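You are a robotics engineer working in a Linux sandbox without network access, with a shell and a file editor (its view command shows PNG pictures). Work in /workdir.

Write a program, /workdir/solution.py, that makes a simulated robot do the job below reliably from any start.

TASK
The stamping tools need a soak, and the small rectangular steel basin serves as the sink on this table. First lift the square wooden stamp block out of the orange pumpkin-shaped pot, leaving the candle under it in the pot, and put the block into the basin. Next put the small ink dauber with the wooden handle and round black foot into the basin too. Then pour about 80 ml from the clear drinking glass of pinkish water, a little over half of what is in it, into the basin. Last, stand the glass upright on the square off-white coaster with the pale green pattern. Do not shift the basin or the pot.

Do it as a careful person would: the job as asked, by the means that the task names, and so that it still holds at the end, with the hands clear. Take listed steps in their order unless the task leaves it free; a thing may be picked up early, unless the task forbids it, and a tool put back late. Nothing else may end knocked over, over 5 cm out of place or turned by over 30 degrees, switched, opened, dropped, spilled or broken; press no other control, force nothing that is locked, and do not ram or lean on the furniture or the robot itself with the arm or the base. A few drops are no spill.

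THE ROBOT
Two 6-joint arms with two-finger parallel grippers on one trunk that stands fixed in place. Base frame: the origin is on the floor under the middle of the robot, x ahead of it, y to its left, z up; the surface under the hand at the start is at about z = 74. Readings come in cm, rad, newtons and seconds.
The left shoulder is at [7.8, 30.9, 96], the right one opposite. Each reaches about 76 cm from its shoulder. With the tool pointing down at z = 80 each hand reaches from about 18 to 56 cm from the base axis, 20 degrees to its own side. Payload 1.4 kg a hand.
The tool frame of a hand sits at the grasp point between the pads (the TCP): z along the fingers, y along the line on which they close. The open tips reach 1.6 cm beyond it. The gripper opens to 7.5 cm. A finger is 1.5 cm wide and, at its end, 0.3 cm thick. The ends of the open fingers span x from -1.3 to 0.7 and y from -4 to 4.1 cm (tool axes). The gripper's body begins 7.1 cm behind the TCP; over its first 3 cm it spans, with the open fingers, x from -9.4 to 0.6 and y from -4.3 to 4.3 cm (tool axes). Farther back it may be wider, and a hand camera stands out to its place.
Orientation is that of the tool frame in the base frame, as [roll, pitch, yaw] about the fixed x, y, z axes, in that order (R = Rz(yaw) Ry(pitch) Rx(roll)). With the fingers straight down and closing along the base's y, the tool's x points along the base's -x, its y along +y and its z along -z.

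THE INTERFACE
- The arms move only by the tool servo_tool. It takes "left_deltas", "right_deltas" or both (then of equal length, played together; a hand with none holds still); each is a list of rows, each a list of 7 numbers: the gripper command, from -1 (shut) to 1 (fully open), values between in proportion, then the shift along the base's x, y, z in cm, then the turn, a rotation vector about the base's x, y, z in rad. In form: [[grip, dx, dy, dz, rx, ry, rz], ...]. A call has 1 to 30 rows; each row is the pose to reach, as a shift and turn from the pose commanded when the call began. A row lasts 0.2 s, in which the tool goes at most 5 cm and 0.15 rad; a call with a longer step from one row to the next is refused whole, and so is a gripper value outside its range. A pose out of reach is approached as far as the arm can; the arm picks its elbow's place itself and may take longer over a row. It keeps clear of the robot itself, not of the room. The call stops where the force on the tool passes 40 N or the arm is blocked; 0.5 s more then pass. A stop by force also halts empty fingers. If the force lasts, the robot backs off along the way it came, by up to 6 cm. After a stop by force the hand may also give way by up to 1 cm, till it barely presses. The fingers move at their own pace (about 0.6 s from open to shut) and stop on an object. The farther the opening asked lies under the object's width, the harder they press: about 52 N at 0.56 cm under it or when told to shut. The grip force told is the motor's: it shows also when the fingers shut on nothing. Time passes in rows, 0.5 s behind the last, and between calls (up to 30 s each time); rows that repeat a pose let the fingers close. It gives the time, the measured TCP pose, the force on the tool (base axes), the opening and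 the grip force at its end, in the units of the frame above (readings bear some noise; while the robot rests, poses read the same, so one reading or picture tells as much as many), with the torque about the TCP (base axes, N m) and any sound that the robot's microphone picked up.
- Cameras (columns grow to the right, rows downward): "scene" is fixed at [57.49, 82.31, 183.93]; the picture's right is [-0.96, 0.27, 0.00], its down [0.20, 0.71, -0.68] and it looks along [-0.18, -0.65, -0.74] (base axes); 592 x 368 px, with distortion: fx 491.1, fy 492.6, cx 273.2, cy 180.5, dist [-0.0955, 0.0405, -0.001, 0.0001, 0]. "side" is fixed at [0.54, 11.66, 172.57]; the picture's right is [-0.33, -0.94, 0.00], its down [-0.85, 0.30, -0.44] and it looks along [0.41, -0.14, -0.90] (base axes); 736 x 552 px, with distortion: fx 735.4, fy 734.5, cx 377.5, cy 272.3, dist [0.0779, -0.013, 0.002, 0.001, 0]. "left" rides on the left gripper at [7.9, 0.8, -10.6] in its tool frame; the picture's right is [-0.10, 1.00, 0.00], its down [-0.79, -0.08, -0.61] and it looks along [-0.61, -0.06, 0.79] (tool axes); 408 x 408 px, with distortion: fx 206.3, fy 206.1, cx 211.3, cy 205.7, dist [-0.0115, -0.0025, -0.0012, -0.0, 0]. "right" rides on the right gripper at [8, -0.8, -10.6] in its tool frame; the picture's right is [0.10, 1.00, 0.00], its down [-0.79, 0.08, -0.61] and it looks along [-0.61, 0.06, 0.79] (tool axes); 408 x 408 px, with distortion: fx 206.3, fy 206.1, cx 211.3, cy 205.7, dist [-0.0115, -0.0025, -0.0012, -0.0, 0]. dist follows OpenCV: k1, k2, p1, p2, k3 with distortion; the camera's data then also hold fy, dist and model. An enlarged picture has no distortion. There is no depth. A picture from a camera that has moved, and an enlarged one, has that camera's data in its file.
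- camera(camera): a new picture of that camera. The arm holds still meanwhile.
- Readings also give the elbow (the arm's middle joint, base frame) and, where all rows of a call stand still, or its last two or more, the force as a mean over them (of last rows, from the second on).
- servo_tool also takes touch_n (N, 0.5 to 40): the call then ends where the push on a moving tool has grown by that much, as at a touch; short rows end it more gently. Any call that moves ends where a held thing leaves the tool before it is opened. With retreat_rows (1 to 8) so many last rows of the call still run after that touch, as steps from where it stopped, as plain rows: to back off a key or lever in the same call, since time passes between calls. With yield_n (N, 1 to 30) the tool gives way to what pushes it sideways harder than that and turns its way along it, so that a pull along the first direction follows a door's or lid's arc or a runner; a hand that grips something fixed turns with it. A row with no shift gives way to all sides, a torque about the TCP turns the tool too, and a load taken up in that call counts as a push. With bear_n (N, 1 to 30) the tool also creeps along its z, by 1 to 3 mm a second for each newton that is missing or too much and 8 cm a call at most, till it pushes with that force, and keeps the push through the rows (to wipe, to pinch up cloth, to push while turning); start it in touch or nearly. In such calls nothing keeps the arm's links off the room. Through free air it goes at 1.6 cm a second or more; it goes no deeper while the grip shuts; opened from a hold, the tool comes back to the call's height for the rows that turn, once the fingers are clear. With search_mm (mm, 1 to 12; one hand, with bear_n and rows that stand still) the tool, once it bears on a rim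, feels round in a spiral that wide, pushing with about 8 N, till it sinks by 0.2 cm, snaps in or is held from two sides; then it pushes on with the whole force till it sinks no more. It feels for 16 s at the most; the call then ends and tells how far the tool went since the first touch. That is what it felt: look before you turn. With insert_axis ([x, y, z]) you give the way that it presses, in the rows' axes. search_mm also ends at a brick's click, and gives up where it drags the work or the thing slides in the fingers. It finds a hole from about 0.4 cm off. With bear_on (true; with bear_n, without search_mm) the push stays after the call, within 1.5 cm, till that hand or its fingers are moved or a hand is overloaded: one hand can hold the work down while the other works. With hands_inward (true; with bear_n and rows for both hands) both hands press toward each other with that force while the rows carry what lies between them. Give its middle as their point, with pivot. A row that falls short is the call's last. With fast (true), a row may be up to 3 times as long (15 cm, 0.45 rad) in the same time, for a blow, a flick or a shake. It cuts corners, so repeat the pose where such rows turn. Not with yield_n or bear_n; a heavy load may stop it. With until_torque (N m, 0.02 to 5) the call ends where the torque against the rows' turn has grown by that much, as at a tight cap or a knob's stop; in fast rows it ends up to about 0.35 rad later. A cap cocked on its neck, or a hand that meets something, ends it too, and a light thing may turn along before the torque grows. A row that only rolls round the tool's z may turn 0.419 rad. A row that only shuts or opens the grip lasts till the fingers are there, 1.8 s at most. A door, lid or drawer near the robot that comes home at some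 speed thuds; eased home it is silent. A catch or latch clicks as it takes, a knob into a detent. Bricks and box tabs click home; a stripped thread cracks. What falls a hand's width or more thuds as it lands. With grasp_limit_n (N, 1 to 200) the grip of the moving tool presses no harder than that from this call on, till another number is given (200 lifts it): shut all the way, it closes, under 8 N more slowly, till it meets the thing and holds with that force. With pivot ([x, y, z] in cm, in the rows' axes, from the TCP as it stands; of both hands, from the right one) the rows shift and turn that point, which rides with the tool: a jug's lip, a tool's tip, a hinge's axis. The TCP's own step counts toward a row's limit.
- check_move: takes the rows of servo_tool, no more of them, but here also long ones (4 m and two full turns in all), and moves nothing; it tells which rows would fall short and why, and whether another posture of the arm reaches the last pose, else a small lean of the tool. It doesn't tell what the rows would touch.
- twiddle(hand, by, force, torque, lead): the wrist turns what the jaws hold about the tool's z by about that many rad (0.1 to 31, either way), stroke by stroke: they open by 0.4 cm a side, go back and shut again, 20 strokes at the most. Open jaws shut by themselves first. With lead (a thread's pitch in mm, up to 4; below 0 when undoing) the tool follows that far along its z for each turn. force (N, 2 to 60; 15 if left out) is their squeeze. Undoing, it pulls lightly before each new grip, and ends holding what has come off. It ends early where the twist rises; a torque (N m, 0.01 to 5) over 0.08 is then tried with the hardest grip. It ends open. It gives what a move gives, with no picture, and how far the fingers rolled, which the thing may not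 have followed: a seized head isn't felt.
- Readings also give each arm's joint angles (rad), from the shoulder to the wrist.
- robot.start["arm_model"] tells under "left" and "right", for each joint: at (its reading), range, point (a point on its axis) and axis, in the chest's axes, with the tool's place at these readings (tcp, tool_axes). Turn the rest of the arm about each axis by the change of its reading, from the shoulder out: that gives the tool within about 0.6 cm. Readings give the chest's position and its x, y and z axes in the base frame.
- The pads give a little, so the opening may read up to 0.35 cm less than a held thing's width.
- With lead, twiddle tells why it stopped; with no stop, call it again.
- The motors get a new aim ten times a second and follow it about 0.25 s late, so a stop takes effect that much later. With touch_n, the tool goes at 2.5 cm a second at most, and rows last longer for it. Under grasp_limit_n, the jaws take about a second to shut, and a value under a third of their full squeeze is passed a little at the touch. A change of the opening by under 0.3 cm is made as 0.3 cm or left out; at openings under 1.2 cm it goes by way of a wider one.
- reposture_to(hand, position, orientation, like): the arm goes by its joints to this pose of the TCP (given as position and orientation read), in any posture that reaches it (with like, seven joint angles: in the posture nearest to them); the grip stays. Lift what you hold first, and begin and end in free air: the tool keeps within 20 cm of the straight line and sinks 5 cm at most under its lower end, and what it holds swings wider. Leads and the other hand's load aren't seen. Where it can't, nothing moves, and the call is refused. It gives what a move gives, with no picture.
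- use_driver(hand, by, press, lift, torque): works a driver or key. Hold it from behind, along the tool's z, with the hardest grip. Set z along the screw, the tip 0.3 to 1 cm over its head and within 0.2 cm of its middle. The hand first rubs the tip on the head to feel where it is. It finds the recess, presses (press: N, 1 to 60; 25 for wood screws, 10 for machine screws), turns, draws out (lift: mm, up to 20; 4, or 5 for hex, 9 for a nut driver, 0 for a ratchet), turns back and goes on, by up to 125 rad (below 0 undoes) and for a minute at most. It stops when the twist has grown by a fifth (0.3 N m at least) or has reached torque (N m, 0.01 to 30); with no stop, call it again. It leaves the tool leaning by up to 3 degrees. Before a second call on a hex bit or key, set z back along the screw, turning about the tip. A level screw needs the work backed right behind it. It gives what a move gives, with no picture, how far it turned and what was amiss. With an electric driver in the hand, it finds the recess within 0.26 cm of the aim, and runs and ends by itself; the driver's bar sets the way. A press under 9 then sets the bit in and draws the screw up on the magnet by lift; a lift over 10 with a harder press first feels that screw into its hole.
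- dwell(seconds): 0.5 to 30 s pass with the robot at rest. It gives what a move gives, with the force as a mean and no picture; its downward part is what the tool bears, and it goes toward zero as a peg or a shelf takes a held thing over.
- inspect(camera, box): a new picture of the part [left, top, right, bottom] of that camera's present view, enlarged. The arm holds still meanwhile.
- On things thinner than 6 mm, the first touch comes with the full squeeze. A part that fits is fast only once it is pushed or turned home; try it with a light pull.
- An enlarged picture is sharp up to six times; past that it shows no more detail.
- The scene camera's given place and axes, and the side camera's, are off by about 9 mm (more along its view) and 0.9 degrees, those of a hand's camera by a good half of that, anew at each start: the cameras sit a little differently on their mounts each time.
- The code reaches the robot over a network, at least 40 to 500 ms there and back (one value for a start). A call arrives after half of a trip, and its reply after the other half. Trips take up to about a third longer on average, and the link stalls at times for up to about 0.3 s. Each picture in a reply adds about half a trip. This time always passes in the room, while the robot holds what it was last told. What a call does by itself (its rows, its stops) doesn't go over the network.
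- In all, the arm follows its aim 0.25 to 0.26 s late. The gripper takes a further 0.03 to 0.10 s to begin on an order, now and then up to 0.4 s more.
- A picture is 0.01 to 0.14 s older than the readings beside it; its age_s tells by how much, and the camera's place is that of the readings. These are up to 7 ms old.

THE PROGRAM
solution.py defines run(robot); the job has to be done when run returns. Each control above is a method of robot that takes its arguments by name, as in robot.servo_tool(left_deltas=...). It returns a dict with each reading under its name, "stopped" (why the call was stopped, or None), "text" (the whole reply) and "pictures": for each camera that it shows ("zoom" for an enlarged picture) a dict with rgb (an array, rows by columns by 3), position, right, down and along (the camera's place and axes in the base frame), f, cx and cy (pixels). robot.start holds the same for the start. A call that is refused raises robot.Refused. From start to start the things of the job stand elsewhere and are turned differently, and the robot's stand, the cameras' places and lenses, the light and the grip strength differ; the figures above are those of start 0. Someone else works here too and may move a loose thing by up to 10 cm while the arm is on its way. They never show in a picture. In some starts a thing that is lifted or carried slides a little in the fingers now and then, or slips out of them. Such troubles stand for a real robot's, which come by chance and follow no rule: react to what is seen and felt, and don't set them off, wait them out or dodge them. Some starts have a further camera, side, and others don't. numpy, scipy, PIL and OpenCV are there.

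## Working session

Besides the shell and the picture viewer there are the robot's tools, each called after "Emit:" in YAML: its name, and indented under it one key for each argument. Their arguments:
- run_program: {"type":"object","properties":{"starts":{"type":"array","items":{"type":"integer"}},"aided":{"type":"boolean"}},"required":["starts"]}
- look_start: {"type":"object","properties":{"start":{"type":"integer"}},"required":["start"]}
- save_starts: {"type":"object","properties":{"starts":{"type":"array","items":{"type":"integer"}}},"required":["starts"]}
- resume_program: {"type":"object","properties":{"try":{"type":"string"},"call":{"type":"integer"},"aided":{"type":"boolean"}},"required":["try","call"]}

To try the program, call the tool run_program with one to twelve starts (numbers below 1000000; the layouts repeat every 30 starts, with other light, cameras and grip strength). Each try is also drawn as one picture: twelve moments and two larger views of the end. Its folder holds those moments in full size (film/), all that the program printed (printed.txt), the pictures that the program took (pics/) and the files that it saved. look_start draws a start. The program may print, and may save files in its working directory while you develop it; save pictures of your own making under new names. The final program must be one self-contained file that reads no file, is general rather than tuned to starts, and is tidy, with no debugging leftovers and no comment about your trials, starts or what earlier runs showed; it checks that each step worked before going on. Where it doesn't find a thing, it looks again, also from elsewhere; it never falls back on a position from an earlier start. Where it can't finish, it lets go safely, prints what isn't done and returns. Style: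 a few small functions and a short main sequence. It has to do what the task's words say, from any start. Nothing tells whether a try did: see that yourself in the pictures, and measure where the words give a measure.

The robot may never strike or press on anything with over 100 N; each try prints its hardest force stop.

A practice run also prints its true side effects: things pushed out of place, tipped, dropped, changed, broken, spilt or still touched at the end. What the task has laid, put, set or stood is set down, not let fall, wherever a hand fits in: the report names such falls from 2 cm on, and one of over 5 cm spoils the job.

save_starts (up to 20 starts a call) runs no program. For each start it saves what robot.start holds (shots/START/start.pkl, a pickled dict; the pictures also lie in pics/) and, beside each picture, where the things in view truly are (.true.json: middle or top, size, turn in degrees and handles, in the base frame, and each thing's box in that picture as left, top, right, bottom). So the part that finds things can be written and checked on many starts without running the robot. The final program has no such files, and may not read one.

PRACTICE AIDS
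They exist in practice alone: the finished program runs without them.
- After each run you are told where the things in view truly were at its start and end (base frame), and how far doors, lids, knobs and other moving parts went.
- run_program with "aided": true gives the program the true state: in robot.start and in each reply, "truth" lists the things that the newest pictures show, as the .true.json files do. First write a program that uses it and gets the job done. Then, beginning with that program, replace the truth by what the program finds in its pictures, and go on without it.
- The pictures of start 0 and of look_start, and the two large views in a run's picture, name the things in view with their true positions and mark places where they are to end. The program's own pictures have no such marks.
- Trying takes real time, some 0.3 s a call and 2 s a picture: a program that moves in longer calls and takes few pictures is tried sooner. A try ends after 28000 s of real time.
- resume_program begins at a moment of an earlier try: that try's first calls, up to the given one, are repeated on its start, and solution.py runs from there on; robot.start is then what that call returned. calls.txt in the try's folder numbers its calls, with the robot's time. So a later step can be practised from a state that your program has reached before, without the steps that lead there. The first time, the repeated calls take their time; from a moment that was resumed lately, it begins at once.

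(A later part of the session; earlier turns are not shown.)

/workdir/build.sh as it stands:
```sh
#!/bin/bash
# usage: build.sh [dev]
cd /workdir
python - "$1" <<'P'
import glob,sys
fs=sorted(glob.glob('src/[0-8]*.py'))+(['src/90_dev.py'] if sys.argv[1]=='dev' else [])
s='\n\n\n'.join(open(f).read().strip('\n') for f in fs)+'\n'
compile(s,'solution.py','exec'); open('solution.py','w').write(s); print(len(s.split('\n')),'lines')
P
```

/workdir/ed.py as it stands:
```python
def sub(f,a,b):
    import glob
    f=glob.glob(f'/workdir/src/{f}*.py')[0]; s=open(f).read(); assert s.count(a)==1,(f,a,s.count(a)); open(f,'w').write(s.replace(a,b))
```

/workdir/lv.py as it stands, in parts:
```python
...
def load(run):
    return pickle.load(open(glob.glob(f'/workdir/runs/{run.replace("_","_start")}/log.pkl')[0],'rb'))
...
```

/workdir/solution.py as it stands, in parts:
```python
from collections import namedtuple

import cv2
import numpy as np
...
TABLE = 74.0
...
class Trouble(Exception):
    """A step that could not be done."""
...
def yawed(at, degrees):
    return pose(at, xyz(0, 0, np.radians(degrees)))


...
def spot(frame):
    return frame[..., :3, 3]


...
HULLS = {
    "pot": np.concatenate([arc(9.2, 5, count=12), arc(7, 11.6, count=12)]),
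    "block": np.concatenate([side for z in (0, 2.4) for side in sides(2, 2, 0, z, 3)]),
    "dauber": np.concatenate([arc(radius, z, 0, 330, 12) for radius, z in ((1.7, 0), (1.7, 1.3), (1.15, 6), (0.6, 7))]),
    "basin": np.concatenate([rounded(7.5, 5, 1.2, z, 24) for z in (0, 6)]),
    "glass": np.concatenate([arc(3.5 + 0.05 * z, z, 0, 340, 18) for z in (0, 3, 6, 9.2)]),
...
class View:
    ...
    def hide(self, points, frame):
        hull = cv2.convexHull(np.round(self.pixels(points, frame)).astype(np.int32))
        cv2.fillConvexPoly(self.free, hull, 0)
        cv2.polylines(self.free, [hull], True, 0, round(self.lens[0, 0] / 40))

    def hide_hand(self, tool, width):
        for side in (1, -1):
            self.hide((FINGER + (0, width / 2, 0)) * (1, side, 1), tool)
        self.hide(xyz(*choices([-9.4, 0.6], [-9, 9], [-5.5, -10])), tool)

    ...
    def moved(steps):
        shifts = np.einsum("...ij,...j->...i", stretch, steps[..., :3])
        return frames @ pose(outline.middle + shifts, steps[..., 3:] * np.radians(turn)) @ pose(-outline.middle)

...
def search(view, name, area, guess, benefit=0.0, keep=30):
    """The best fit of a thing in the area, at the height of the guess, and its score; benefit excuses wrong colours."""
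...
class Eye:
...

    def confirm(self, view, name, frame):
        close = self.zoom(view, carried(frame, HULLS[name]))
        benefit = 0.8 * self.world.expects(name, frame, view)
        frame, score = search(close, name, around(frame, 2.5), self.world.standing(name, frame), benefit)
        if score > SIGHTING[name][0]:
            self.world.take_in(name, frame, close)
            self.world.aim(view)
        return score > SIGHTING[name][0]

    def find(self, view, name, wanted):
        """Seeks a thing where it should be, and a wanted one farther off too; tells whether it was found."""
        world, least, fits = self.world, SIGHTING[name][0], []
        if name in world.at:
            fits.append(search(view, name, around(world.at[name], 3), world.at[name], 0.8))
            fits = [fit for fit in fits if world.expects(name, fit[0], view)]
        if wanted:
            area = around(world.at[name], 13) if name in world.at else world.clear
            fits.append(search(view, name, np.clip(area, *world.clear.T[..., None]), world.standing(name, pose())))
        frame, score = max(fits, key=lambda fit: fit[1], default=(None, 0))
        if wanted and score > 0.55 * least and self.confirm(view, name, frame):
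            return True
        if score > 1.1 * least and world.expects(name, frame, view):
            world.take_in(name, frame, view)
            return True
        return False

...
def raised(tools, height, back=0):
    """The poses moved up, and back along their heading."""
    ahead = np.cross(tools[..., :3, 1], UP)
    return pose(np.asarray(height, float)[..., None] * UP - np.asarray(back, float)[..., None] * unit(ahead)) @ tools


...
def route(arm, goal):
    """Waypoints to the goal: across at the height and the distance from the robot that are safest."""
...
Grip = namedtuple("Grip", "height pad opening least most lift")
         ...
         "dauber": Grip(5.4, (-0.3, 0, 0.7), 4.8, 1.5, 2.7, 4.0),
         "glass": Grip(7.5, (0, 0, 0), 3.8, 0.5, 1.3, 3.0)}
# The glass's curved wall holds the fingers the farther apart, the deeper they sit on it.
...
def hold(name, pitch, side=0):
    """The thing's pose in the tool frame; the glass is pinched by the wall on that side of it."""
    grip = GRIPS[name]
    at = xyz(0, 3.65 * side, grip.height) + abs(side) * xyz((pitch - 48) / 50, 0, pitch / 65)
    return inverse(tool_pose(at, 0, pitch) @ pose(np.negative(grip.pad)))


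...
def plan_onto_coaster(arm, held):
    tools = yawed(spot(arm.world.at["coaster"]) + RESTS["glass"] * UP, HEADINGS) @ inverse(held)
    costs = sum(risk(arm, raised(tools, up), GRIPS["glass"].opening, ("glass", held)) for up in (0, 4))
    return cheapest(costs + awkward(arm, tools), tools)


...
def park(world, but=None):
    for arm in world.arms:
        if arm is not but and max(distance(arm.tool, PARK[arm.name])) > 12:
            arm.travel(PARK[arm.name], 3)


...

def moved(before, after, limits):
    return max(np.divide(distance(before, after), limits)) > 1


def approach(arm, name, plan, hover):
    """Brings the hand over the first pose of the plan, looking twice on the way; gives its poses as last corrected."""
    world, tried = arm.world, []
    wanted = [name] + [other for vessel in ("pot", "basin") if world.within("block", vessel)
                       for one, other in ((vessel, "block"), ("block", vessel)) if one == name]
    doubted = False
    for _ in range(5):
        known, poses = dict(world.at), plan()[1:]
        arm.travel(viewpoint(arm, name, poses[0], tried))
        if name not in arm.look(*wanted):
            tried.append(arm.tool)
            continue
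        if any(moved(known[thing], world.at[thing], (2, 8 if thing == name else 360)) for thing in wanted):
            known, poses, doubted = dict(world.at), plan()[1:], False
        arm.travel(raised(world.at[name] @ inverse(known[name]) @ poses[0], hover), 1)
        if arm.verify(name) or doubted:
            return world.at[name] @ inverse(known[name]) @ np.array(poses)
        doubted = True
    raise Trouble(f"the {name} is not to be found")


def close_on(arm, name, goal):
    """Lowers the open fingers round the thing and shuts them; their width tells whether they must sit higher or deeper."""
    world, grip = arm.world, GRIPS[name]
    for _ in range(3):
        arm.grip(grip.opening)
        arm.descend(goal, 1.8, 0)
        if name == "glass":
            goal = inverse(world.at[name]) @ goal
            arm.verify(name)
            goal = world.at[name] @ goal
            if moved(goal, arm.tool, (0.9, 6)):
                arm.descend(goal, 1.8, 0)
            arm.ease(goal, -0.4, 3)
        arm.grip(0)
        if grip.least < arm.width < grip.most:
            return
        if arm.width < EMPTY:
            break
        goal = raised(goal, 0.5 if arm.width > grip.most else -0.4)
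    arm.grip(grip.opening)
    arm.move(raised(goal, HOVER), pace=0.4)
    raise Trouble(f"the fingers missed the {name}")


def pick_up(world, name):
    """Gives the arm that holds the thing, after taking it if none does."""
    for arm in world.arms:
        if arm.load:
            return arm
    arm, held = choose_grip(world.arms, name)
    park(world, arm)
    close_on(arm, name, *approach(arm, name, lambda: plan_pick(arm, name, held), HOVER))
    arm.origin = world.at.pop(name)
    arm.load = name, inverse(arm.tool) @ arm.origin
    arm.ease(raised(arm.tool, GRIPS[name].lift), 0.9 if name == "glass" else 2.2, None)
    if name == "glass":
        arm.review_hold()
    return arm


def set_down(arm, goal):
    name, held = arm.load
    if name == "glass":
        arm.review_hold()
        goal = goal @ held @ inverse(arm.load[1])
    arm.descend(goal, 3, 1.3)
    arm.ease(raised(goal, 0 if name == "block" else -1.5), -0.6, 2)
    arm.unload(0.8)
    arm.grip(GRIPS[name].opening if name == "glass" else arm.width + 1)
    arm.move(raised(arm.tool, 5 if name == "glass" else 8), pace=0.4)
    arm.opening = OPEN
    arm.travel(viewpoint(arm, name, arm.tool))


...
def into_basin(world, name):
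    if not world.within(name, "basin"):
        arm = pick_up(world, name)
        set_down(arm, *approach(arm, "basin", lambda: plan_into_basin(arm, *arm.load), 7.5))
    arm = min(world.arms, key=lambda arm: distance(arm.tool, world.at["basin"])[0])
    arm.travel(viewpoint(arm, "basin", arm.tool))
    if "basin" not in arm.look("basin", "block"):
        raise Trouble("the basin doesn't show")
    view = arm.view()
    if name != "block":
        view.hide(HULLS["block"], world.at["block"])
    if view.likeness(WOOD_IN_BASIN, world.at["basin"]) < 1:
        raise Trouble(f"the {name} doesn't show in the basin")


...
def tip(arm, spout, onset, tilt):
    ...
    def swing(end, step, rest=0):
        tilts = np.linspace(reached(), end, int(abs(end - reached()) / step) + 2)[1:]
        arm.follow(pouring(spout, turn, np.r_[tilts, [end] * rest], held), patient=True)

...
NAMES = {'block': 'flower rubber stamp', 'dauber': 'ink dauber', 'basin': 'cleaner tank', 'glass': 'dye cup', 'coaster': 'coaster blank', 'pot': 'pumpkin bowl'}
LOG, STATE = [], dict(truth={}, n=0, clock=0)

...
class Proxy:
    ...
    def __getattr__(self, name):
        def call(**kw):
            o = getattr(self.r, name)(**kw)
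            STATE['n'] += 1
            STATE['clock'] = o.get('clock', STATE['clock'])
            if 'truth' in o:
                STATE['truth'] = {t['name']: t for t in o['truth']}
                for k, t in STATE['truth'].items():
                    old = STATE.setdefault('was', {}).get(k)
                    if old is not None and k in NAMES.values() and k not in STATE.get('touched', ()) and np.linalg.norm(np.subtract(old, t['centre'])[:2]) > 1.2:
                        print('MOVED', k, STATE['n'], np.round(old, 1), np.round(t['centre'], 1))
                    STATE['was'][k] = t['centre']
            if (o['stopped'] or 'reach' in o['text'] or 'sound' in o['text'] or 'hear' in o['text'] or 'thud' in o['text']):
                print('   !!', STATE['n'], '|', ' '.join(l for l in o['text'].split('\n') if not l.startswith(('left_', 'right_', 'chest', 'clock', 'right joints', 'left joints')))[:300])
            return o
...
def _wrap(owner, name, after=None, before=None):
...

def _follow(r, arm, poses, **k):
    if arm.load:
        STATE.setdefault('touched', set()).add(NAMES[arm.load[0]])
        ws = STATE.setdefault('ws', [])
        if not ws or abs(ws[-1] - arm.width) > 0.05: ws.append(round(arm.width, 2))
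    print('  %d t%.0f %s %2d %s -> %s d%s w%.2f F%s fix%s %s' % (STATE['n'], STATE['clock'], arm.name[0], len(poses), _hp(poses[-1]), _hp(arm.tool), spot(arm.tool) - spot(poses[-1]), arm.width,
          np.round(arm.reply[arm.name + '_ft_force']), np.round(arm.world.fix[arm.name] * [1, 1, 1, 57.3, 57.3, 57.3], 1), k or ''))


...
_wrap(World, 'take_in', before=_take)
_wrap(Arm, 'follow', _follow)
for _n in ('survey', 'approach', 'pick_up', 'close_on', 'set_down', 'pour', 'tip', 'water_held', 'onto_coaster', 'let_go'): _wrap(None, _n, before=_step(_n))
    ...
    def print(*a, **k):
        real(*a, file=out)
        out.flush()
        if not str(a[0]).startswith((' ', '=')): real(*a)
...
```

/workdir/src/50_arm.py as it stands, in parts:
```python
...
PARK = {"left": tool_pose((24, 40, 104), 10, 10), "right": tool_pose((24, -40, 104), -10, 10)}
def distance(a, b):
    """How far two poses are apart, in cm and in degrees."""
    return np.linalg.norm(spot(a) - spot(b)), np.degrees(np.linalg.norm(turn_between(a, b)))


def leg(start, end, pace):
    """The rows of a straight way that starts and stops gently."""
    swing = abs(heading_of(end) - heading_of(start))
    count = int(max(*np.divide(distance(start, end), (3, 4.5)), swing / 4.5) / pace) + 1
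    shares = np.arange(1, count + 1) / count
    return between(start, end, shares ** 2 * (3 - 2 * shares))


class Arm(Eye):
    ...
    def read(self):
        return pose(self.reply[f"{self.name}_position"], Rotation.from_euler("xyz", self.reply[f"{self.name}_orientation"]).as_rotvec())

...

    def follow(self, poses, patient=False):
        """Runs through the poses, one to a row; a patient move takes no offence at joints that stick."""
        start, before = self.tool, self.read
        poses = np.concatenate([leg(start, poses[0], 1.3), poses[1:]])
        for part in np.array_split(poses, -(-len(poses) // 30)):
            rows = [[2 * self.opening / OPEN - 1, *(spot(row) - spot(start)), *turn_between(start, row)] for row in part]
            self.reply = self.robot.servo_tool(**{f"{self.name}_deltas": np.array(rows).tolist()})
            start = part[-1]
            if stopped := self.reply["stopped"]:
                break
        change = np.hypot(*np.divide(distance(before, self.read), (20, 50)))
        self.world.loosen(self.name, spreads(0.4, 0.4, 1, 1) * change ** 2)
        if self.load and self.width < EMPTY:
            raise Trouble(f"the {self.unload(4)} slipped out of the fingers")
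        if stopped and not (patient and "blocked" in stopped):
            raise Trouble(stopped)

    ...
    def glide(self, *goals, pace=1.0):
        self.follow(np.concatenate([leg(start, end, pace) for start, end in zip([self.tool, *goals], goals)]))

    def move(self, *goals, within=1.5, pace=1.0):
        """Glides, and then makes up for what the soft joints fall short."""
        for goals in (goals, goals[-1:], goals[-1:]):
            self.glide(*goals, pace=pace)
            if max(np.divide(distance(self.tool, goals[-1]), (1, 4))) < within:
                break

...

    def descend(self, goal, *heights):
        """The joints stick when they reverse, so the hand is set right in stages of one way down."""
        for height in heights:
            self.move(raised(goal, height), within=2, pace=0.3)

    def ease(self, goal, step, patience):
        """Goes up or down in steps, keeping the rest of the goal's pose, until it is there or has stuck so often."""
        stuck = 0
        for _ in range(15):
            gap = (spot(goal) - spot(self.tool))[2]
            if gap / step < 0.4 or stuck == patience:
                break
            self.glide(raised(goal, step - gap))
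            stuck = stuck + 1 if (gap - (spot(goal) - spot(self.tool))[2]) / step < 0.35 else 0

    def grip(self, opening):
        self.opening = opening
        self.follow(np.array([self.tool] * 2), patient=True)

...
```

Emit:
run_program:
  starts: [16,19,21,22,24,25]
  aided: true

```text
start 16: the program ran to its end; ended at 288 s after 167 calls; force stops 0; side effects: none; picture: runs/015_start16/film.png
truly, at the start (base frame, cm): flower rubber stamp middle [42.0, 25.0, 82.7], turned 0.0 degrees; cleaner tank middle [48.0, 8.6, 77.0], turned 177.0 degrees; ink dauber middle [41.6, -5.1, 77.5], turned -53.0 degrees; dye cup middle [56.7, -24.7, 78.6], turned 9.0 degrees; coaster blank middle [38.7, -22.9, 74.3], turned -67.0 degrees; pumpkin bowl middle [42.0, 25.0, 79.8], turned 0.0 degrees; pillar candle middle [42.0, 25.0, 78.0], turned 0.0 degrees; stamp set middle [64.8, -22.4, 119.1], turned -90.0 degrees; folder wallet middle [63.8, 3.8, 116.7], turned -90.0 degrees; right paper tower top drawer middle [45.7, -20.3, 61.2], slid to 0.0 (shut 0.0, open 27.0); stamp set middle [64.8, -35.2, 119.1], turned -90.0 degrees
truly, at the end (base frame, cm): flower rubber stamp middle [49.7, 10.0, 76.9], turned -12.0 degrees; cleaner tank middle [48.0, 8.6, 77.0], turned 177.0 degrees; ink dauber middle [44.7, 9.4, 77.9], turned -11.0 degrees; dye cup middle [39.6, -22.9, 79.2], turned 88.0 degrees; coaster blank middle [38.7, -22.9, 74.3], turned -67.0 degrees; pumpkin bowl middle [42.0, 25.0, 79.8], turned 0.0 degrees; pillar candle middle [42.0, 25.0, 78.0], turned 0.0 degrees; stamp set middle [64.8, -35.2, 119.1], turned -90.0 degrees
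truly, parts that move: right paper tower top drawer slides from 0 (shut) to 270 (open) mm: 0 at the start, 0 to 0 on the way, 0 at the end; left paper tower top drawer slides from 0 (shut) to 270 (open) mm: 0 at the start, 0 to 0 on the way, 0 at the end; left paper tower fifth drawer slides from 0 (shut) to 270 (open) mm: 0 at the start, 0 to 0 on the way, 0 at the end; right paper tower sixth drawer slides from 0 (shut) to 270 (open) mm: 0 at the start, 0 to 0 on the way, 0 at the end; right paper tower fifth drawer slides from 0 (shut) to 270 (open) mm: 0 at the start, 0 to 0 on the way, 0 at the end; stamping platform lid turns from 0 (shut) to 125 (open) degrees: -0 at the start, -0 to -0 on the way, -0 at the end
water 138 (1.07)
tilt 63.0 -> 64.1
water 74 (1.22)
tilt 67.7 -> 67.9
water 54 (1.28)
Done, with 84 ml poured.
end clock 288 cpu 51 widths [3.92, 2.2, 0.53, 0.45]

start 19: the program ran to its end; ended at 301 s after 162 calls; force stops 0; side effects: none; picture: runs/015_start19/film.png
truly, at the start (base frame, cm): flower rubber stamp middle [47.0, 15.0, 82.7], turned 0.0 degrees; cleaner tank middle [62.7, -4.5, 77.0], turned 88.0 degrees; ink dauber middle [45.9, -0.8, 77.5], turned 114.0 degrees; dye cup middle [58.7, -19.8, 78.6], turned 149.0 degrees; coaster blank middle [42.1, -34.2, 74.3], turned -70.0 degrees; pumpkin bowl middle [47.0, 15.0, 79.8], turned 0.0 degrees; pillar candle middle [47.0, 15.0, 78.0], turned 0.0 degrees; folder wallet middle [68.8, -6.2, 116.7], turned -90.0 degrees
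truly, at the end (base frame, cm): flower rubber stamp middle [62.9, -9.5, 76.9], turned -94.0 degrees; cleaner tank middle [62.7, -4.5, 77.0], turned 88.0 degrees; ink dauber middle [60.6, -4.1, 76.8], turned 143.0 degrees; dye cup middle [42.6, -34.6, 79.2], turned 111.0 degrees; coaster blank middle [42.1, -34.2, 74.3], turned -70.0 degrees; pumpkin bowl middle [47.0, 15.0, 79.8], turned 0.0 degrees; pillar candle middle [47.0, 15.0, 78.0], turned 0.0 degrees
truly, parts that move: left paper tower top drawer slides from 0 (shut) to 270 (open) mm: 0 at the start, 0 to 0 on the way, 0 at the end; left paper tower fifth drawer slides from 0 (shut) to 270 (open) mm: 0 at the start, 0 to 0 on the way, 0 at the end; right paper tower top drawer slides from 0 (shut) to 270 (open) mm: 0 at the start, 0 to 0 on the way, 0 at the end; right paper tower sixth drawer slides from 0 (shut) to 270 (open) mm: 0 at the start, 0 to 0 on the way, 0 at the end; right paper tower fifth drawer slides from 0 (shut) to 270 (open) mm: 0 at the start, 0 to 0 on the way, 0 at the end; stamping platform lid turns from 0 (shut) to 125 (open) degrees: -0 at the start, -0 to -0 on the way, -0 at the end
water 146 (1.07)
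tilt 61.2 -> 61.8
water 86 (0.92)
tilt 66.1 -> 66.3
water 65 (1.08)
Done, with 81 ml poured.
end clock 301 cpu 50 widths [3.96, 2.21, 0.7]

start 21: the program ran to its end; ended at 271 s after 161 calls; force stops 0; side effects: none; picture: runs/015_start21/film.png
truly, at the start (base frame, cm): flower rubber stamp middle [42.0, 20.0, 82.7], turned 0.0 degrees; cleaner tank middle [56.1, -1.6, 77.0], turned 106.0 degrees; ink dauber middle [39.4, 7.3, 77.5], turned 79.0 degrees; dye cup middle [58.6, -20.2, 78.6], turned -158.0 degrees; coaster blank middle [40.8, -19.4, 74.3], turned 40.0 degrees; pumpkin bowl middle [42.0, 20.0, 79.8], turned 0.0 degrees; pillar candle middle [42.0, 20.0, 78.0], turned 0.0 degrees; folder wallet middle [63.8, -1.2, 116.7], turned -90.0 degrees; stamp set middle [64.8, -27.4, 119.1], turned -90.0 degrees; right paper tower top drawer middle [45.7, -25.3, 61.2], slid to 0.0 (shut 0.0, open 27.0)
truly, at the end (base frame, cm): flower rubber stamp middle [54.9, 1.2, 76.9], turned -4.0 degrees; cleaner tank middle [56.1, -1.6, 77.0], turned 106.0 degrees; ink dauber middle [55.7, -4.5, 77.9], turned 23.0 degrees; dye cup middle [41.8, -19.6, 79.2], turned -159.0 degrees; coaster blank middle [41.0, -19.4, 74.3], turned 40.0 degrees; pumpkin bowl middle [42.0, 20.0, 79.8], turned 0.0 degrees; pillar candle middle [42.0, 20.0, 78.0], turned 0.0 degrees; stamp set middle [64.8, -40.2, 119.1], turned -90.0 degrees
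truly, parts that move: right paper tower top drawer slides from 0 (shut) to 270 (open) mm: 0 at the start, 0 to 0 on the way, 0 at the end; left paper tower top drawer slides from 0 (shut) to 270 (open) mm: 0 at the start, 0 to 0 on the way, 0 at the end; left paper tower fifth drawer slides from 0 (shut) to 270 (open) mm: 0 at the start, 0 to 0 on the way, 0 at the end; right paper tower sixth drawer slides from 0 (shut) to 270 (open) mm: 0 at the start, 0 to 0 on the way, 0 at the end; left paper tower fourth drawer slides from 0 (shut) to 270 (open) mm: 0 at the start, 0 to 0 on the way, 0 at the end; right paper tower fifth drawer slides from 0 (shut) to 270 (open) mm: 0 at the start, 0 to 0 on the way, 0 at the end
water 144 (0.84)
tilt 61.5 -> 62.0
water 82 (0.95)
tilt 65.8 -> 65.9
water 65 (0.92)
Done, with 79 ml poured.
end clock 271 cpu 53 widths [3.9, 2.25, 0.69, 0.63, 0.54]

start 22: the program ran to its end; ended at 293 s after 166 calls; force stops 0; side effects: none; picture: runs/015_start22/film.png
truly, at the start (base frame, cm): flower rubber stamp middle [42.0, 20.0, 82.7], turned 0.0 degrees; cleaner tank middle [59.2, 2.6, 77.0], turned -90.0 degrees; ink dauber middle [35.1, 3.5, 77.5], turned 49.0 degrees; dye cup middle [57.8, -16.9, 78.6], turned -132.0 degrees; coaster blank middle [39.3, -21.7, 74.3], turned -127.0 degrees; pumpkin bowl middle [42.0, 20.0, 79.8], turned 0.0 degrees; pillar candle middle [42.0, 20.0, 78.0], turned 0.0 degrees; folder wallet middle [63.8, -1.2, 116.7], turned -90.0 degrees; stamp set middle [64.8, -27.4, 119.1], turned -90.0 degrees; right paper tower top drawer middle [45.7, -25.3, 61.2], slid to 0.0 (shut 0.0, open 27.0)
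truly, at the end (base frame, cm): flower rubber stamp middle [59.5, 1.0, 76.9], turned -75.0 degrees; cleaner tank middle [59.2, 2.7, 77.0], turned -90.0 degrees; ink dauber middle [57.0, 7.0, 77.9], turned 73.0 degrees; dye cup middle [40.1, -21.5, 79.2], turned -144.0 degrees; coaster blank middle [39.3, -21.7, 74.3], turned -127.0 degrees; pumpkin bowl middle [42.0, 20.0, 79.8], turned 0.0 degrees; pillar candle middle [42.0, 20.0, 78.0], turned 0.0 degrees
truly, parts that move: right paper tower top drawer slides from 0 (shut) to 270 (open) mm: 0 at the start, 0 to 0 on the way, 0 at the end; left paper tower top drawer slides from 0 (shut) to 270 (open) mm: 0 at the start, 0 to 0 on the way, 0 at the end; left paper tower fifth drawer slides from 0 (shut) to 270 (open) mm: 0 at the start, 0 to 0 on the way, 0 at the end; right paper tower sixth drawer slides from 0 (shut) to 270 (open) mm: 0 at the start, 0 to 0 on the way, 0 at the end
Setback: stopped in row 1 (left hand): the arm was blocked; the commanded pose is now the measured one
water 146 (0.89)
tilt 61.2 -> 61.8
water 79 (1.06)
tilt 64.5 -> 64.9
water 63 (1.07)
Done, with 83 ml poured.
end clock 293 cpu 53 widths [3.86, 2.23, 1.26, 1.13, 1.03, 0.88, 0.71]

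start 24: the program ran to its end; ended at 274 s after 174 calls; force stops 0; side effects: none; picture: runs/015_start24/film.png
truly, at the start (base frame, cm): flower rubber stamp middle [47.0, 15.0, 82.7], turned 0.0 degrees; cleaner tank middle [58.1, -4.0, 77.0], turned -17.0 degrees; ink dauber middle [35.8, -1.2, 77.5], turned 86.0 degrees; dye cup middle [68.2, -20.7, 78.6], turned 155.0 degrees; coaster blank middle [49.4, -17.1, 74.3], turned 0.0 degrees; pumpkin bowl middle [47.0, 15.0, 79.8], turned 0.0 degrees; pillar candle middle [47.0, 15.0, 78.0], turned 0.0 degrees; folder wallet middle [68.8, -6.2, 116.7], turned -90.0 degrees
truly, at the end (base frame, cm): flower rubber stamp middle [54.5, -4.6, 76.9], turned -11.0 degrees; cleaner tank middle [58.1, -4.0, 77.0], turned -17.0 degrees; ink dauber middle [59.8, -5.8, 77.9], turned 64.0 degrees; dye cup middle [50.2, -16.9, 79.2], turned 171.0 degrees; coaster blank middle [49.4, -17.1, 74.3], turned 0.0 degrees; pumpkin bowl middle [47.0, 15.0, 79.8], turned 0.0 degrees; pillar candle middle [47.0, 15.0, 78.0], turned 0.0 degrees
truly, parts that move: right paper tower top drawer slides from 0 (shut) to 270 (open) mm: 0 at the start, 0 to 0 on the way, 0 at the end; left paper tower top drawer slides from 0 (shut) to 270 (open) mm: 0 at the start, 0 to 0 on the way, 0 at the end; left paper tower fifth drawer slides from 0 (shut) to 270 (open) mm: 0 at the start, 0 to 0 on the way, 0 at the end; right paper tower sixth drawer slides from 0 (shut) to 270 (open) mm: 0 at the start, 0 to 0 on the way, 0 at the end; right paper tower fifth drawer slides from 0 (shut) to 270 (open) mm: 0 at the start, 0 to 0 on the way, 0 at the end
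water 148 (1.10)
tilt 60.8 -> 61.5
water 80 (1.18)
tilt 64.2 -> 64.1
water 62 (1.25)
Done, with 86 ml poured.
end clock 274 cpu 50 widths [3.89, 2.24, 0.78, 0.7, 0.63]

start 25: the program ran to its end; ended at 289 s after 157 calls; force stops 0; side effects: none; picture: runs/015_start25/film.png
truly, at the start (base frame, cm): flower rubber stamp middle [42.0, 25.0, 82.7], turned 0.0 degrees; cleaner tank middle [49.8, -2.6, 77.0], turned -103.0 degrees; ink dauber middle [35.2, 1.4, 77.5], turned 160.0 degrees; dye cup middle [60.7, -16.6, 78.6], turned 86.0 degrees; coaster blank middle [36.9, -10.6, 74.3], turned -5.0 degrees; pumpkin bowl middle [42.0, 25.0, 79.8], turned 0.0 degrees; pillar candle middle [42.0, 25.0, 78.0], turned 0.0 degrees; stamp set middle [64.8, -22.4, 119.1], turned -90.0 degrees; folder wallet middle [63.8, 3.8, 116.7], turned -90.0 degrees; right paper tower top drawer middle [45.7, -20.3, 61.2], slid to 0.0 (shut 0.0, open 27.0); stamp set middle [64.8, -35.2, 119.1], turned -90.0 degrees
truly, at the end (base frame, cm): flower rubber stamp middle [47.9, 0.6, 76.9], turned -13.0 degrees; cleaner tank middle [49.8, -2.6, 77.0], turned -103.0 degrees; ink dauber middle [48.0, -6.0, 77.9], turned 173.0 degrees; dye cup middle [37.5, -10.8, 79.2], turned 35.0 degrees; coaster blank middle [36.9, -10.6, 74.3], turned -5.0 degrees; pumpkin bowl middle [42.0, 25.0, 79.8], turned 0.0 degrees; pillar candle middle [42.0, 25.0, 78.0], turned 0.0 degrees; stamp set middle [64.8, -35.2, 119.1], turned -90.0 degrees
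truly, parts that move: right paper tower top drawer slides from 0 (shut) to 270 (open) mm: 0 at the start, 0 to 0 on the way, 0 at the end; left paper tower top drawer slides from 0 (shut) to 270 (open) mm: 0 at the start, 0 to 0 on the way, 0 at the end; left paper tower fifth drawer slides from 0 (shut) to 270 (open) mm: 0 at the start, 0 to 0 on the way, 0 at the end; right paper tower sixth drawer slides from 0 (shut) to 270 (open) mm: 0 at the start, 0 to 0 on the way, 0 at the end
water 144 (1.03)
tilt 61.5 -> 62.4
water 76 (1.04)
tilt 64.8 -> 65.4
water 60 (0.92)
Done, with 84 ml poured.
end clock 288 cpu 52 widths [3.91, 2.19, 0.64]
```

```bash
cd /workdir && for s in 16 24; do awk '/== onto_coaster/{p=1} /== let_go/{p=0} p' runs/015_start$s/log.txt | grep -v -e take -e ' pot ' -e ' block ' -e ' dauber ' -e ' basin ' | sed 's/F\[.*fix/ /' | cut -c1-170; done; grep -B9 -A3 '!!' runs/015_start22/log.txt | sed 's/fix\[.*//' | cut -c1-150
```

```text
== onto_coaster  cpu 48
== pick_up glass cpu 48
== approach coaster cpu 48
  147 t264 r 29 ( 34.4 -18.1  92.8 h  10 p 27) -> ( 34.0 -18.3  94.3 h  10 p 30) d[-0.43 -0.2   1.54] w0.42  [ 0.1 -0.2 -0.2 -3.4 -1.3  2.3] 
  148 t266 r  2 ( 34.4 -18.1  92.8 h  10 p 27) -> ( 34.4 -18.1  92.8 h   9 p 27) d[-0.03  0.03  0.04] w0.42  [ 0.1 -0.2 -0.2 -3.4 -1.3  2.3] 
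     149 held glass ( 34.0 -14.5  84.3 y-120 t  1) true( 33.8 -14.5  84.1 y  88 t  1)
     149 r   coaster 0.81 ( 39.0 -22.9  73.9 y  22 t  1) true( 38.7 -22.9  74.0 y -67 t  0)
     149 r   coaster 0.81 ( 39.0 -22.9  73.9 y  22 t  1) true( 38.7 -22.9  74.0 y -67 t  0)
     150 r Z coaster 0.86 ( 38.9 -22.8  74.0 y  22 t  1) true( 38.7 -22.9  74.0 y -67 t  0)
  151 t269 r  8 ( 38.9 -26.5  87.1 h  10 p 27) -> ( 38.9 -26.3  87.6 h   9 p 27) d[0.01 0.22 0.47] w0.42  [-0.2 -0.2 -0.2 -3.4 -0.7  2.6] 
     152 held glass ( 38.5 -22.5  79.1 y-120 t  1) true( 38.6 -22.5  78.9 y  88 t  2)
     152 r   coaster 0.69 ( 38.8 -23.0  73.8 y  23 t  1) true( 38.7 -22.9  74.0 y -67 t  0)
== set_down  cpu 49
     153 held glass ( 38.2 -22.2  79.2 y-120 t  0) true( 38.6 -22.5  78.9 y  88 t  2)
     154 fit 0.83 moved 0.08 0.6 rim [-0.5   3.66 -0.42] pitch 27.7 roll 0.9 ( 38.2 -22.3  79.2 y-120 t  1) true( 38.6 -22.5  78.9 y  88 t  2)
  155 t272 r  2 ( 38.9 -26.4  86.1 h  10 p 28) -> ( 39.1 -26.4  86.4 h  10 p 28) d[0.24 0.08 0.24] w0.42  [-0.4  0.1 -0.1 -3.9 -0.9  2.7] 
  156 t273 r  3 ( 38.9 -26.4  84.4 h  10 p 28) -> ( 39.0 -26.4  84.5 h  10 p 28) d[0.13 0.05 0.09] w0.42  [-0.4  0.1 -0.1 -3.9 -0.9  2.7] 
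  157 t274 r  1 ( 38.9 -26.4  83.9 h  10 p 28) -> ( 38.8 -26.4  83.9 h  10 p 28) d[-0.12  0.   -0.02] w0.42  [-0.4  0.1 -0.1 -3.9 -0.9  2.7] 
  158 t275 r  1 ( 38.9 -26.4  83.3 h  10 p 28) -> ( 38.9 -26.5  83.4 h  10 p 28) d[-0.01 -0.04  0.07] w0.42  [-0.4  0.1 -0.1 -3.9 -0.9  2.7] 
  159 t276 r  1 ( 38.9 -26.4  82.8 h  10 p 28) -> ( 39.4 -26.4  83.3 h  10 p 29) d[0.53 0.05 0.55] w0.42  [-0.4  0.1 -0.1 -3.9 -0.9  2.7] 
  160 t277 r  1 ( 38.9 -26.4  82.7 h  10 p 28) -> ( 39.4 -26.4  83.3 h  10 p 29) d[0.51 0.02 0.56] w0.42  [-0.4  0.1 -0.1 -3.9 -0.9  2.7] 
  161 t278 r  2 ( 39.4 -26.4  83.3 h  10 p 29) -> ( 39.5 -26.4  83.1 h  10 p 29) d[ 0.1   0.06 -0.21] w3.81  [-0.4  0.1 -0.1 -3.9 -0.9  2.7] {'patient': True}
  162 t280 r  5 ( 39.5 -26.4  88.1 h  10 p 29) -> ( 39.0 -26.3  87.0 h  10 p 28) d[-0.55  0.03 -1.13] w3.81  [-0.4  0.1 -0.1 -3.9 -0.9  2.7] 
  163 t282 r  5 ( 38.5 -23.4  91.5 h  10 p 28) -> ( 38.9 -23.2  92.4 h  10 p 29) d[0.48 0.16 0.91] w7.49  [-0.4  0.1 -0.1 -3.9 -0.9  2.7] 
     164 r   glass   0.68 ( 39.3 -22.9  74.8 y-164 t  2) true( 39.6 -22.9  74.6 y  88 t  0)
     164 r   glass   0.54 ( 39.3 -22.9  74.8 y-159 t  2) true( 39.6 -22.9  74.6 y  88 t  0)
     165 r Z glass   0.76 ( 39.3 -22.9  74.8 y-163 t  2) true( 39.6 -22.9  74.6 y  88 t  0)
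     164 r   coaster 0.50 ( 39.5 -22.5  74.1 y 111 t  1) true( 38.7 -22.9  74.0 y -67 t  0)
     164 r   coaster 0.26 ( 39.4 -22.5  74.2 y  20 t  1) true( 38.7 -22.9  74.0 y -67 t  0)
     166 r Z coaster 0.50 ( 39.7 -22.3  73.4 y 114 t  0) true( 38.7 -22.9  74.0 y -67 t  0)
== onto_coaster  cpu 47
== pick_up glass cpu 47
== approach coaster cpu 47
  153 t249 r 28 ( 42.6 -13.3  90.1 h  12 p 35) -> ( 42.9 -13.3  91.7 h  14 p 37) d[0.27 0.   1.6 ] w0.63  [ 0.1 -0.9 -0.2  1.5 -0.7  2.6] 
  154 t250 r  1 ( 42.6 -13.3  90.1 h  12 p 35) -> ( 42.6 -13.3  89.9 h  13 p 35) d[ 0.02  0.04 -0.2 ] w0.63  [ 0.1 -0.9 -0.2  1.5 -0.7  2.6] 
     155 held glass ( 38.6 -10.7  81.8 y-160 t 22) true( 39.9  -9.4  79.7 y 169 t 23)
     155 r   coaster 0.84 ( 50.1 -17.9  73.8 y   0 t  2) true( 49.4 -17.1  74.0 y   0 t  0)
     155 r   coaster 0.84 ( 50.1 -17.9  73.8 y   0 t  2) true( 49.4 -17.1  74.0 y   0 t  0)
     156 r Z coaster 0.88 ( 50.1 -17.8  73.8 y   1 t  2) true( 49.4 -17.1  74.0 y   0 t  0)
  157 t254 r 10 ( 50.4 -20.8  87.3 h  13 p 57) -> ( 49.9 -20.8  86.4 h  12 p 55) d[-0.56  0.06 -0.94] w0.63  [-0.1 -0.6 -0.   1.8 -0.4  2.4] 
  158 t254 r  1 ( 50.4 -20.8  87.3 h  13 p 57) -> ( 50.4 -20.8  86.9 h  13 p 57) d[ 0.02 -0.03 -0.4 ] w0.63  [-0.1 -0.6 -0.   1.8 -0.4  2.4] 
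     159 held glass ( 49.6 -17.5  78.2 y-160 t  0) true( 49.6 -17.0  77.9 y 172 t  3)
== set_down  cpu 48
     160 held glass ( 49.6 -17.5  78.2 y-160 t  0) true( 49.6 -17.0  77.9 y 172 t  3)
     161 fit 0.76 moved 0.15 1.6 rim [-0.44  3.55 -0.35] pitch 57.0 roll 0.3 ( 49.6 -17.6  78.3 y-160 t  1) true( 49.6 -17.0  77.9 y 172 t  3)
  162 t257 r  2 ( 50.5 -20.9  86.1 h  12 p 57) -> ( 50.5 -20.8  86.6 h  13 p 57) d[0.   0.11 0.44] w0.63  [-0.1 -0.6 -0.   1.8 -0.4  2.4] 
  163 t258 r  3 ( 50.5 -20.9  84.4 h  12 p 57) -> ( 50.6 -20.9  84.5 h  12 p 57) d[0.14 0.05 0.04] w0.63  [-0.1 -0.6 -0.   1.8 -0.4  2.4] 
  164 t259 r  1 ( 50.5 -20.9  83.9 h  12 p 57) -> ( 50.5 -20.9  83.8 h  12 p 57) d[-0.03 -0.04 -0.07] w0.63  [-0.1 -0.6 -0.   1.8 -0.4  2.4] 
  165 t260 r  1 ( 50.5 -20.9  83.2 h  12 p 57) -> ( 50.4 -21.0  83.4 h  12 p 57) d[-0.07 -0.05  0.18] w0.63  [-0.1 -0.6 -0.   1.8 -0.4  2.4] 
  166 t261 r  1 ( 50.5 -20.9  82.8 h  12 p 57) -> ( 50.8 -20.8  83.3 h  12 p 58) d[0.27 0.06 0.53] w0.63  [-0.1 -0.6 -0.   1.8 -0.4  2.4] 
  167 t262 r  1 ( 50.5 -20.9  82.7 h  12 p 57) -> ( 50.8 -20.8  83.3 h  12 p 58) d[0.29 0.13 0.56] w0.63  [-0.1 -0.6 -0.   1.8 -0.4  2.4] 
  168 t264 r  2 ( 50.8 -20.8  83.3 h  12 p 58) -> ( 50.8 -20.8  83.3 h  12 p 58) d[-0.04  0.02 -0.02] w3.83  [-0.1 -0.6 -0.   1.8 -0.4  2.4] {'patient': True}
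  169 t265 r  5 ( 50.8 -20.8  88.3 h  12 p 58) -> ( 51.3 -20.6  88.1 h  12 p 60) d[ 0.57  0.14 -0.2 ] w3.83  [-0.1 -0.6 -0.   1.8 -0.4  2.4] 
  170 t268 r  8 ( 45.5 -21.9  95.1 h  12 p 38) -> ( 45.6 -21.9  95.3 h  13 p 38) d[ 0.18 -0.    0.24] w7.50  [-0.1 -0.6 -0.   1.8 -0.4  2.4] 
     171 r   glass   0.61 ( 50.2 -17.3  74.6 y-152 t  1) true( 50.2 -16.9  74.6 y 171 t  0)
     171 r   glass   0.61 ( 50.2 -17.4  74.6 y-157 t  1) true( 50.2 -16.9  74.6 y 171 t  0)
     172 r Z glass   0.80 ( 50.1 -17.3  74.7 y-156 t  1) true( 50.2 -16.9  74.6 y 171 t  0)
     171 r   coaster 0.53 ( 51.2 -17.0  72.5 y  84 t  2) true( 49.4 -17.1  74.0 y   0 t  0)
     171 r   coaster 0.24 ( 50.7 -17.1  73.0 y  85 t  2) true( 49.4 -17.1  74.0 y   0 t  0)
     173 r Z coaster 0.53 ( 49.6 -17.3  73.8 y  91 t  1) true( 49.4 -17.1  74.0 y   0 t  0)
  102 t190 l  1 ( 55.8 -19.2  83.0 h -60 p 60) -> ( 55.4 -18.9  82.2 h -60 p 59) d[-0.38  0.24 -0.78] w1.13 F[ 7. -6. -1.] 
  103 t191 l  1 ( 55.8 -19.2  83.1 h -60 p 60) -> ( 55.4 -18.8  82.4 h -60 p 59) d[-0.39  0.38 -0.67] w1.03 F[ 8. -7. -0.] 
  104 t192 l  1 ( 55.8 -19.2  83.3 h -60 p 60) -> ( 55.4 -18.8  82.6 h -60 p 59) d[-0.42  0.42 -0.76] w0.88 F[ 0.  0. -1.] 
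  105 t192 l  1 ( 55.8 -19.2  83.5 h -60 p 60) -> ( 55.4 -18.8  82.9 h -60 p 59) d[-0.36  0.33 -0.53] w0.71 F[-8.  7. -2.] 
  106 t193 l  1 ( 55.8 -19.2  83.8 h -60 p 60) -> ( 55.6 -19.1  82.8 h -60 p 59) d[-0.14  0.11 -0.99] w0.71 F[-13.  12.  -2.] 
  107 t194 l  1 ( 55.8 -19.2  83.7 h -60 p 60) -> ( 55.8 -19.2  83.0 h -60 p 60) d[ 0.05  0.02 -0.77] w0.71 F[ 3. -2. -4.] 
  108 t195 l  1 ( 55.8 -19.2  83.9 h -60 p 60) -> ( 55.8 -19.2  83.0 h -60 p 60) d[ 0.05 -0.02 -0.84] w0.71 F[ 9. -9. -6.] 
  109 t196 l  1 ( 55.8 -19.2  83.9 h -60 p 60) -> ( 55.7 -19.1  83.1 h -60 p 60) d[-0.05  0.04 -0.84] w0.71 F[ 4. -3. -8.] 
  110 t197 l  1 ( 55.8 -19.2  84.0 h -60 p 60) -> ( 55.8 -19.2  83.9 h -60 p 60) d[ 0.04 -0.03 -0.06] w0.71 F[ 6. -5. -8.] 
   !! 111 | stops so far: 1 stopped in row 1 (left hand): the arm was blocked; the commanded pose is now the measured one
Setback: stopped in row 1 (left hand): the arm was blocked; the commanded pose is now the measured one
== pour  cpu 44
== pick_up glass cpu 44
```

```bash
cd /workdir && python - <<'P'
from ed import sub
sub('50','''    def follow(self, poses, patient=False):
        """Runs through the poses, one to a row; a patient move takes no offence at joints that stick."""
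''','''    def follow(self, poses):
        """Runs through the poses, one to a row. A block without force is only the joints sticking."""
''')
sub('50','''        if stopped and not (patient and "blocked" in stopped):''','''        if stopped and ("blocked" not in stopped or np.linalg.norm(self.reply[f"{self.name}_ft_force"]) > 27):''')
sub('50','self.follow(np.array([self.tool] * 2), patient=True)','self.follow(np.array([self.tool] * 2))')
sub('60',', held), patient=True)',', held))')
s=open('src/50_arm.py').read()
a=s.index('    def move('); b=s.index('    def descend(')
s=s[:a]+'''    def settle(self, goal, within, pace=1.0):
        """Makes up for what the soft joints fall short."""
        for _ in range(2):
            if moved(self.tool, goal, within, 4 * within):
                self.glide(goal, pace=pace)

    def move(self, goal, within=1.5, pace=1.0):
        self.glide(goal, pace=pace)
        self.settle(goal, within, pace)

    def travel(self, goal, within=1.5):
        if moved(self.tool, goal, 2, 8):
            self.glide(*route(self, goal), pace=0.7 if self.load else 1.0)
            if self.reply["stopped"]:
                raise Trouble(self.reply["stopped"])
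            self.settle(goal, within, 0.7)

'''+s[b:]
s=s.replace('''def leg(''','''def moved(a, b, cm, degrees):
    return max(np.divide(distance(a, b), (cm, degrees))) > 1


def leg(''')
s=s.replace("self.glide(raised(goal, step - gap))","self.glide(raised(goal, step - gap), pace=0.4)")
open('src/50_arm.py','w').write(s)
sub('60','''def moved(before, after, limits):
    return max(np.divide(distance(before, after), limits)) > 1


''','')
sub('60','(2, 8 if thing == name else 360))','2, 8 if thing == name else 360)')
sub('60','moved(goal, arm.tool, (0.9, 6))','moved(goal, arm.tool, 0.9, 6)')
sub('60','max(distance(arm.tool, PARK[arm.name])) > 12','moved(arm.tool, PARK[arm.name], 12, 12)')
sub('60','0.9 if name == "glass" else 2.2, None)','1.8, None)')
sub('60','''    arm.ease(raised(goal, 0 if name == "block" else -1.5), -0.6, 2)
''','''    arm.ease(goal, -0.6, 2)
    if name != "block":
        arm.ease(raised(goal, -1.5), -0.5, 1)
''')
sub('40','Grip(7.5, (0, 0, 0)','Grip(7.35, (0, 0, 0)')
sub('40','pitch / 65)','pitch / 50)')
sub('20','''    def hide_hand(''','''    def without(self, points, frame):
        view = copy(self)
        view.free = self.free.copy()
        view.hide(points, frame)
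        return view

    def hide_hand(''')
sub('10','from collections import namedtuple\n','from collections import namedtuple\nfrom copy import copy\n')
sub('30','''    def confirm(self''','''    def seek(self, view, name, *where):
        if name == "coaster" and "glass" in self.world.at:
            view = view.without(HULLS["glass"], self.world.at["glass"])
        return search(view, name, *where)

    def confirm(self''')
sub('30','score = search(close,','score = self.seek(close,')
sub('30','fits.append(search(view, name, around','fits.append(self.seek(view, name, around')
sub('30','fits.append(search(view, name, np.clip','fits.append(self.seek(view, name, np.clip')
sub('60','''        view.hide(HULLS["block"], world.at["block"])''','''        view = view.without(HULLS["block"], world.at["block"])''')
# dev injection of slips and spill calibration
sub('90','''            o = getattr(self.r, name)(**kw)
''','''            if name == 'servo_tool' and STATE.get('holding') in INJECT:
                rows = next(iter(kw.values()))
                if INJECT[STATE['holding']] == 'mid' and len(rows) >= 12:
                    for row in rows[len(rows) // 2:][:3]: row[0] = 0.6
                    print('INJECT', INJECT.pop(STATE['holding']), STATE['holding'])
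                elif INJECT[STATE['holding']] == 'lift' and STATE.get('lifted', 0) > 1.5:
                    rows += [list(rows[-1]) for _ in range(6)]
                    for row in rows[1:3]: row[0] = 0.6
                    print('INJECT', INJECT.pop(STATE['holding']), STATE['holding'])
            o = getattr(self.r, name)(**kw)
''')
sub('90','''def _follow(r, arm, poses, **k):
''','''def _before_follow(arm, poses):
    STATE['holding'] = arm.load and arm.load[0]
    if arm.load: STATE['lifted'] = spot(arm.tool @ arm.load[1])[2] - spot(arm.origin)[2]


def _follow(r, arm, poses, **k):
''')
sub('90',"_wrap(Arm, 'follow', _follow)","_wrap(Arm, 'follow', _follow, _before_follow)")
sub('90','LOG, STATE = [],','INJECT = {}\nLOG, STATE = [],')
P
./build.sh dev
cat >> solution.py <<'P'


_tip = tip
def tip(arm, spout, onset, tilt):
    """calibration: pours onto the table"""
    return _tip(arm, spout, onset, tilt)
def into_basin(world, name): pass
_approach = approach
def approach(arm, name, plan, hover):
    out = _approach(arm, name, plan, hover)
    if name == 'basin':
        w = arm.world
        w.at['basin'] = yawed((w.edge + 16, -18, TABLE), 0)
        for k in ('coaster', 'dauber'): w.at.pop(k, None)
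        out = plan()[1:]
        arm.travel(out[0], 1)
    return out
def onto_coaster(world): pass
P
```

```text
1377 lines
```

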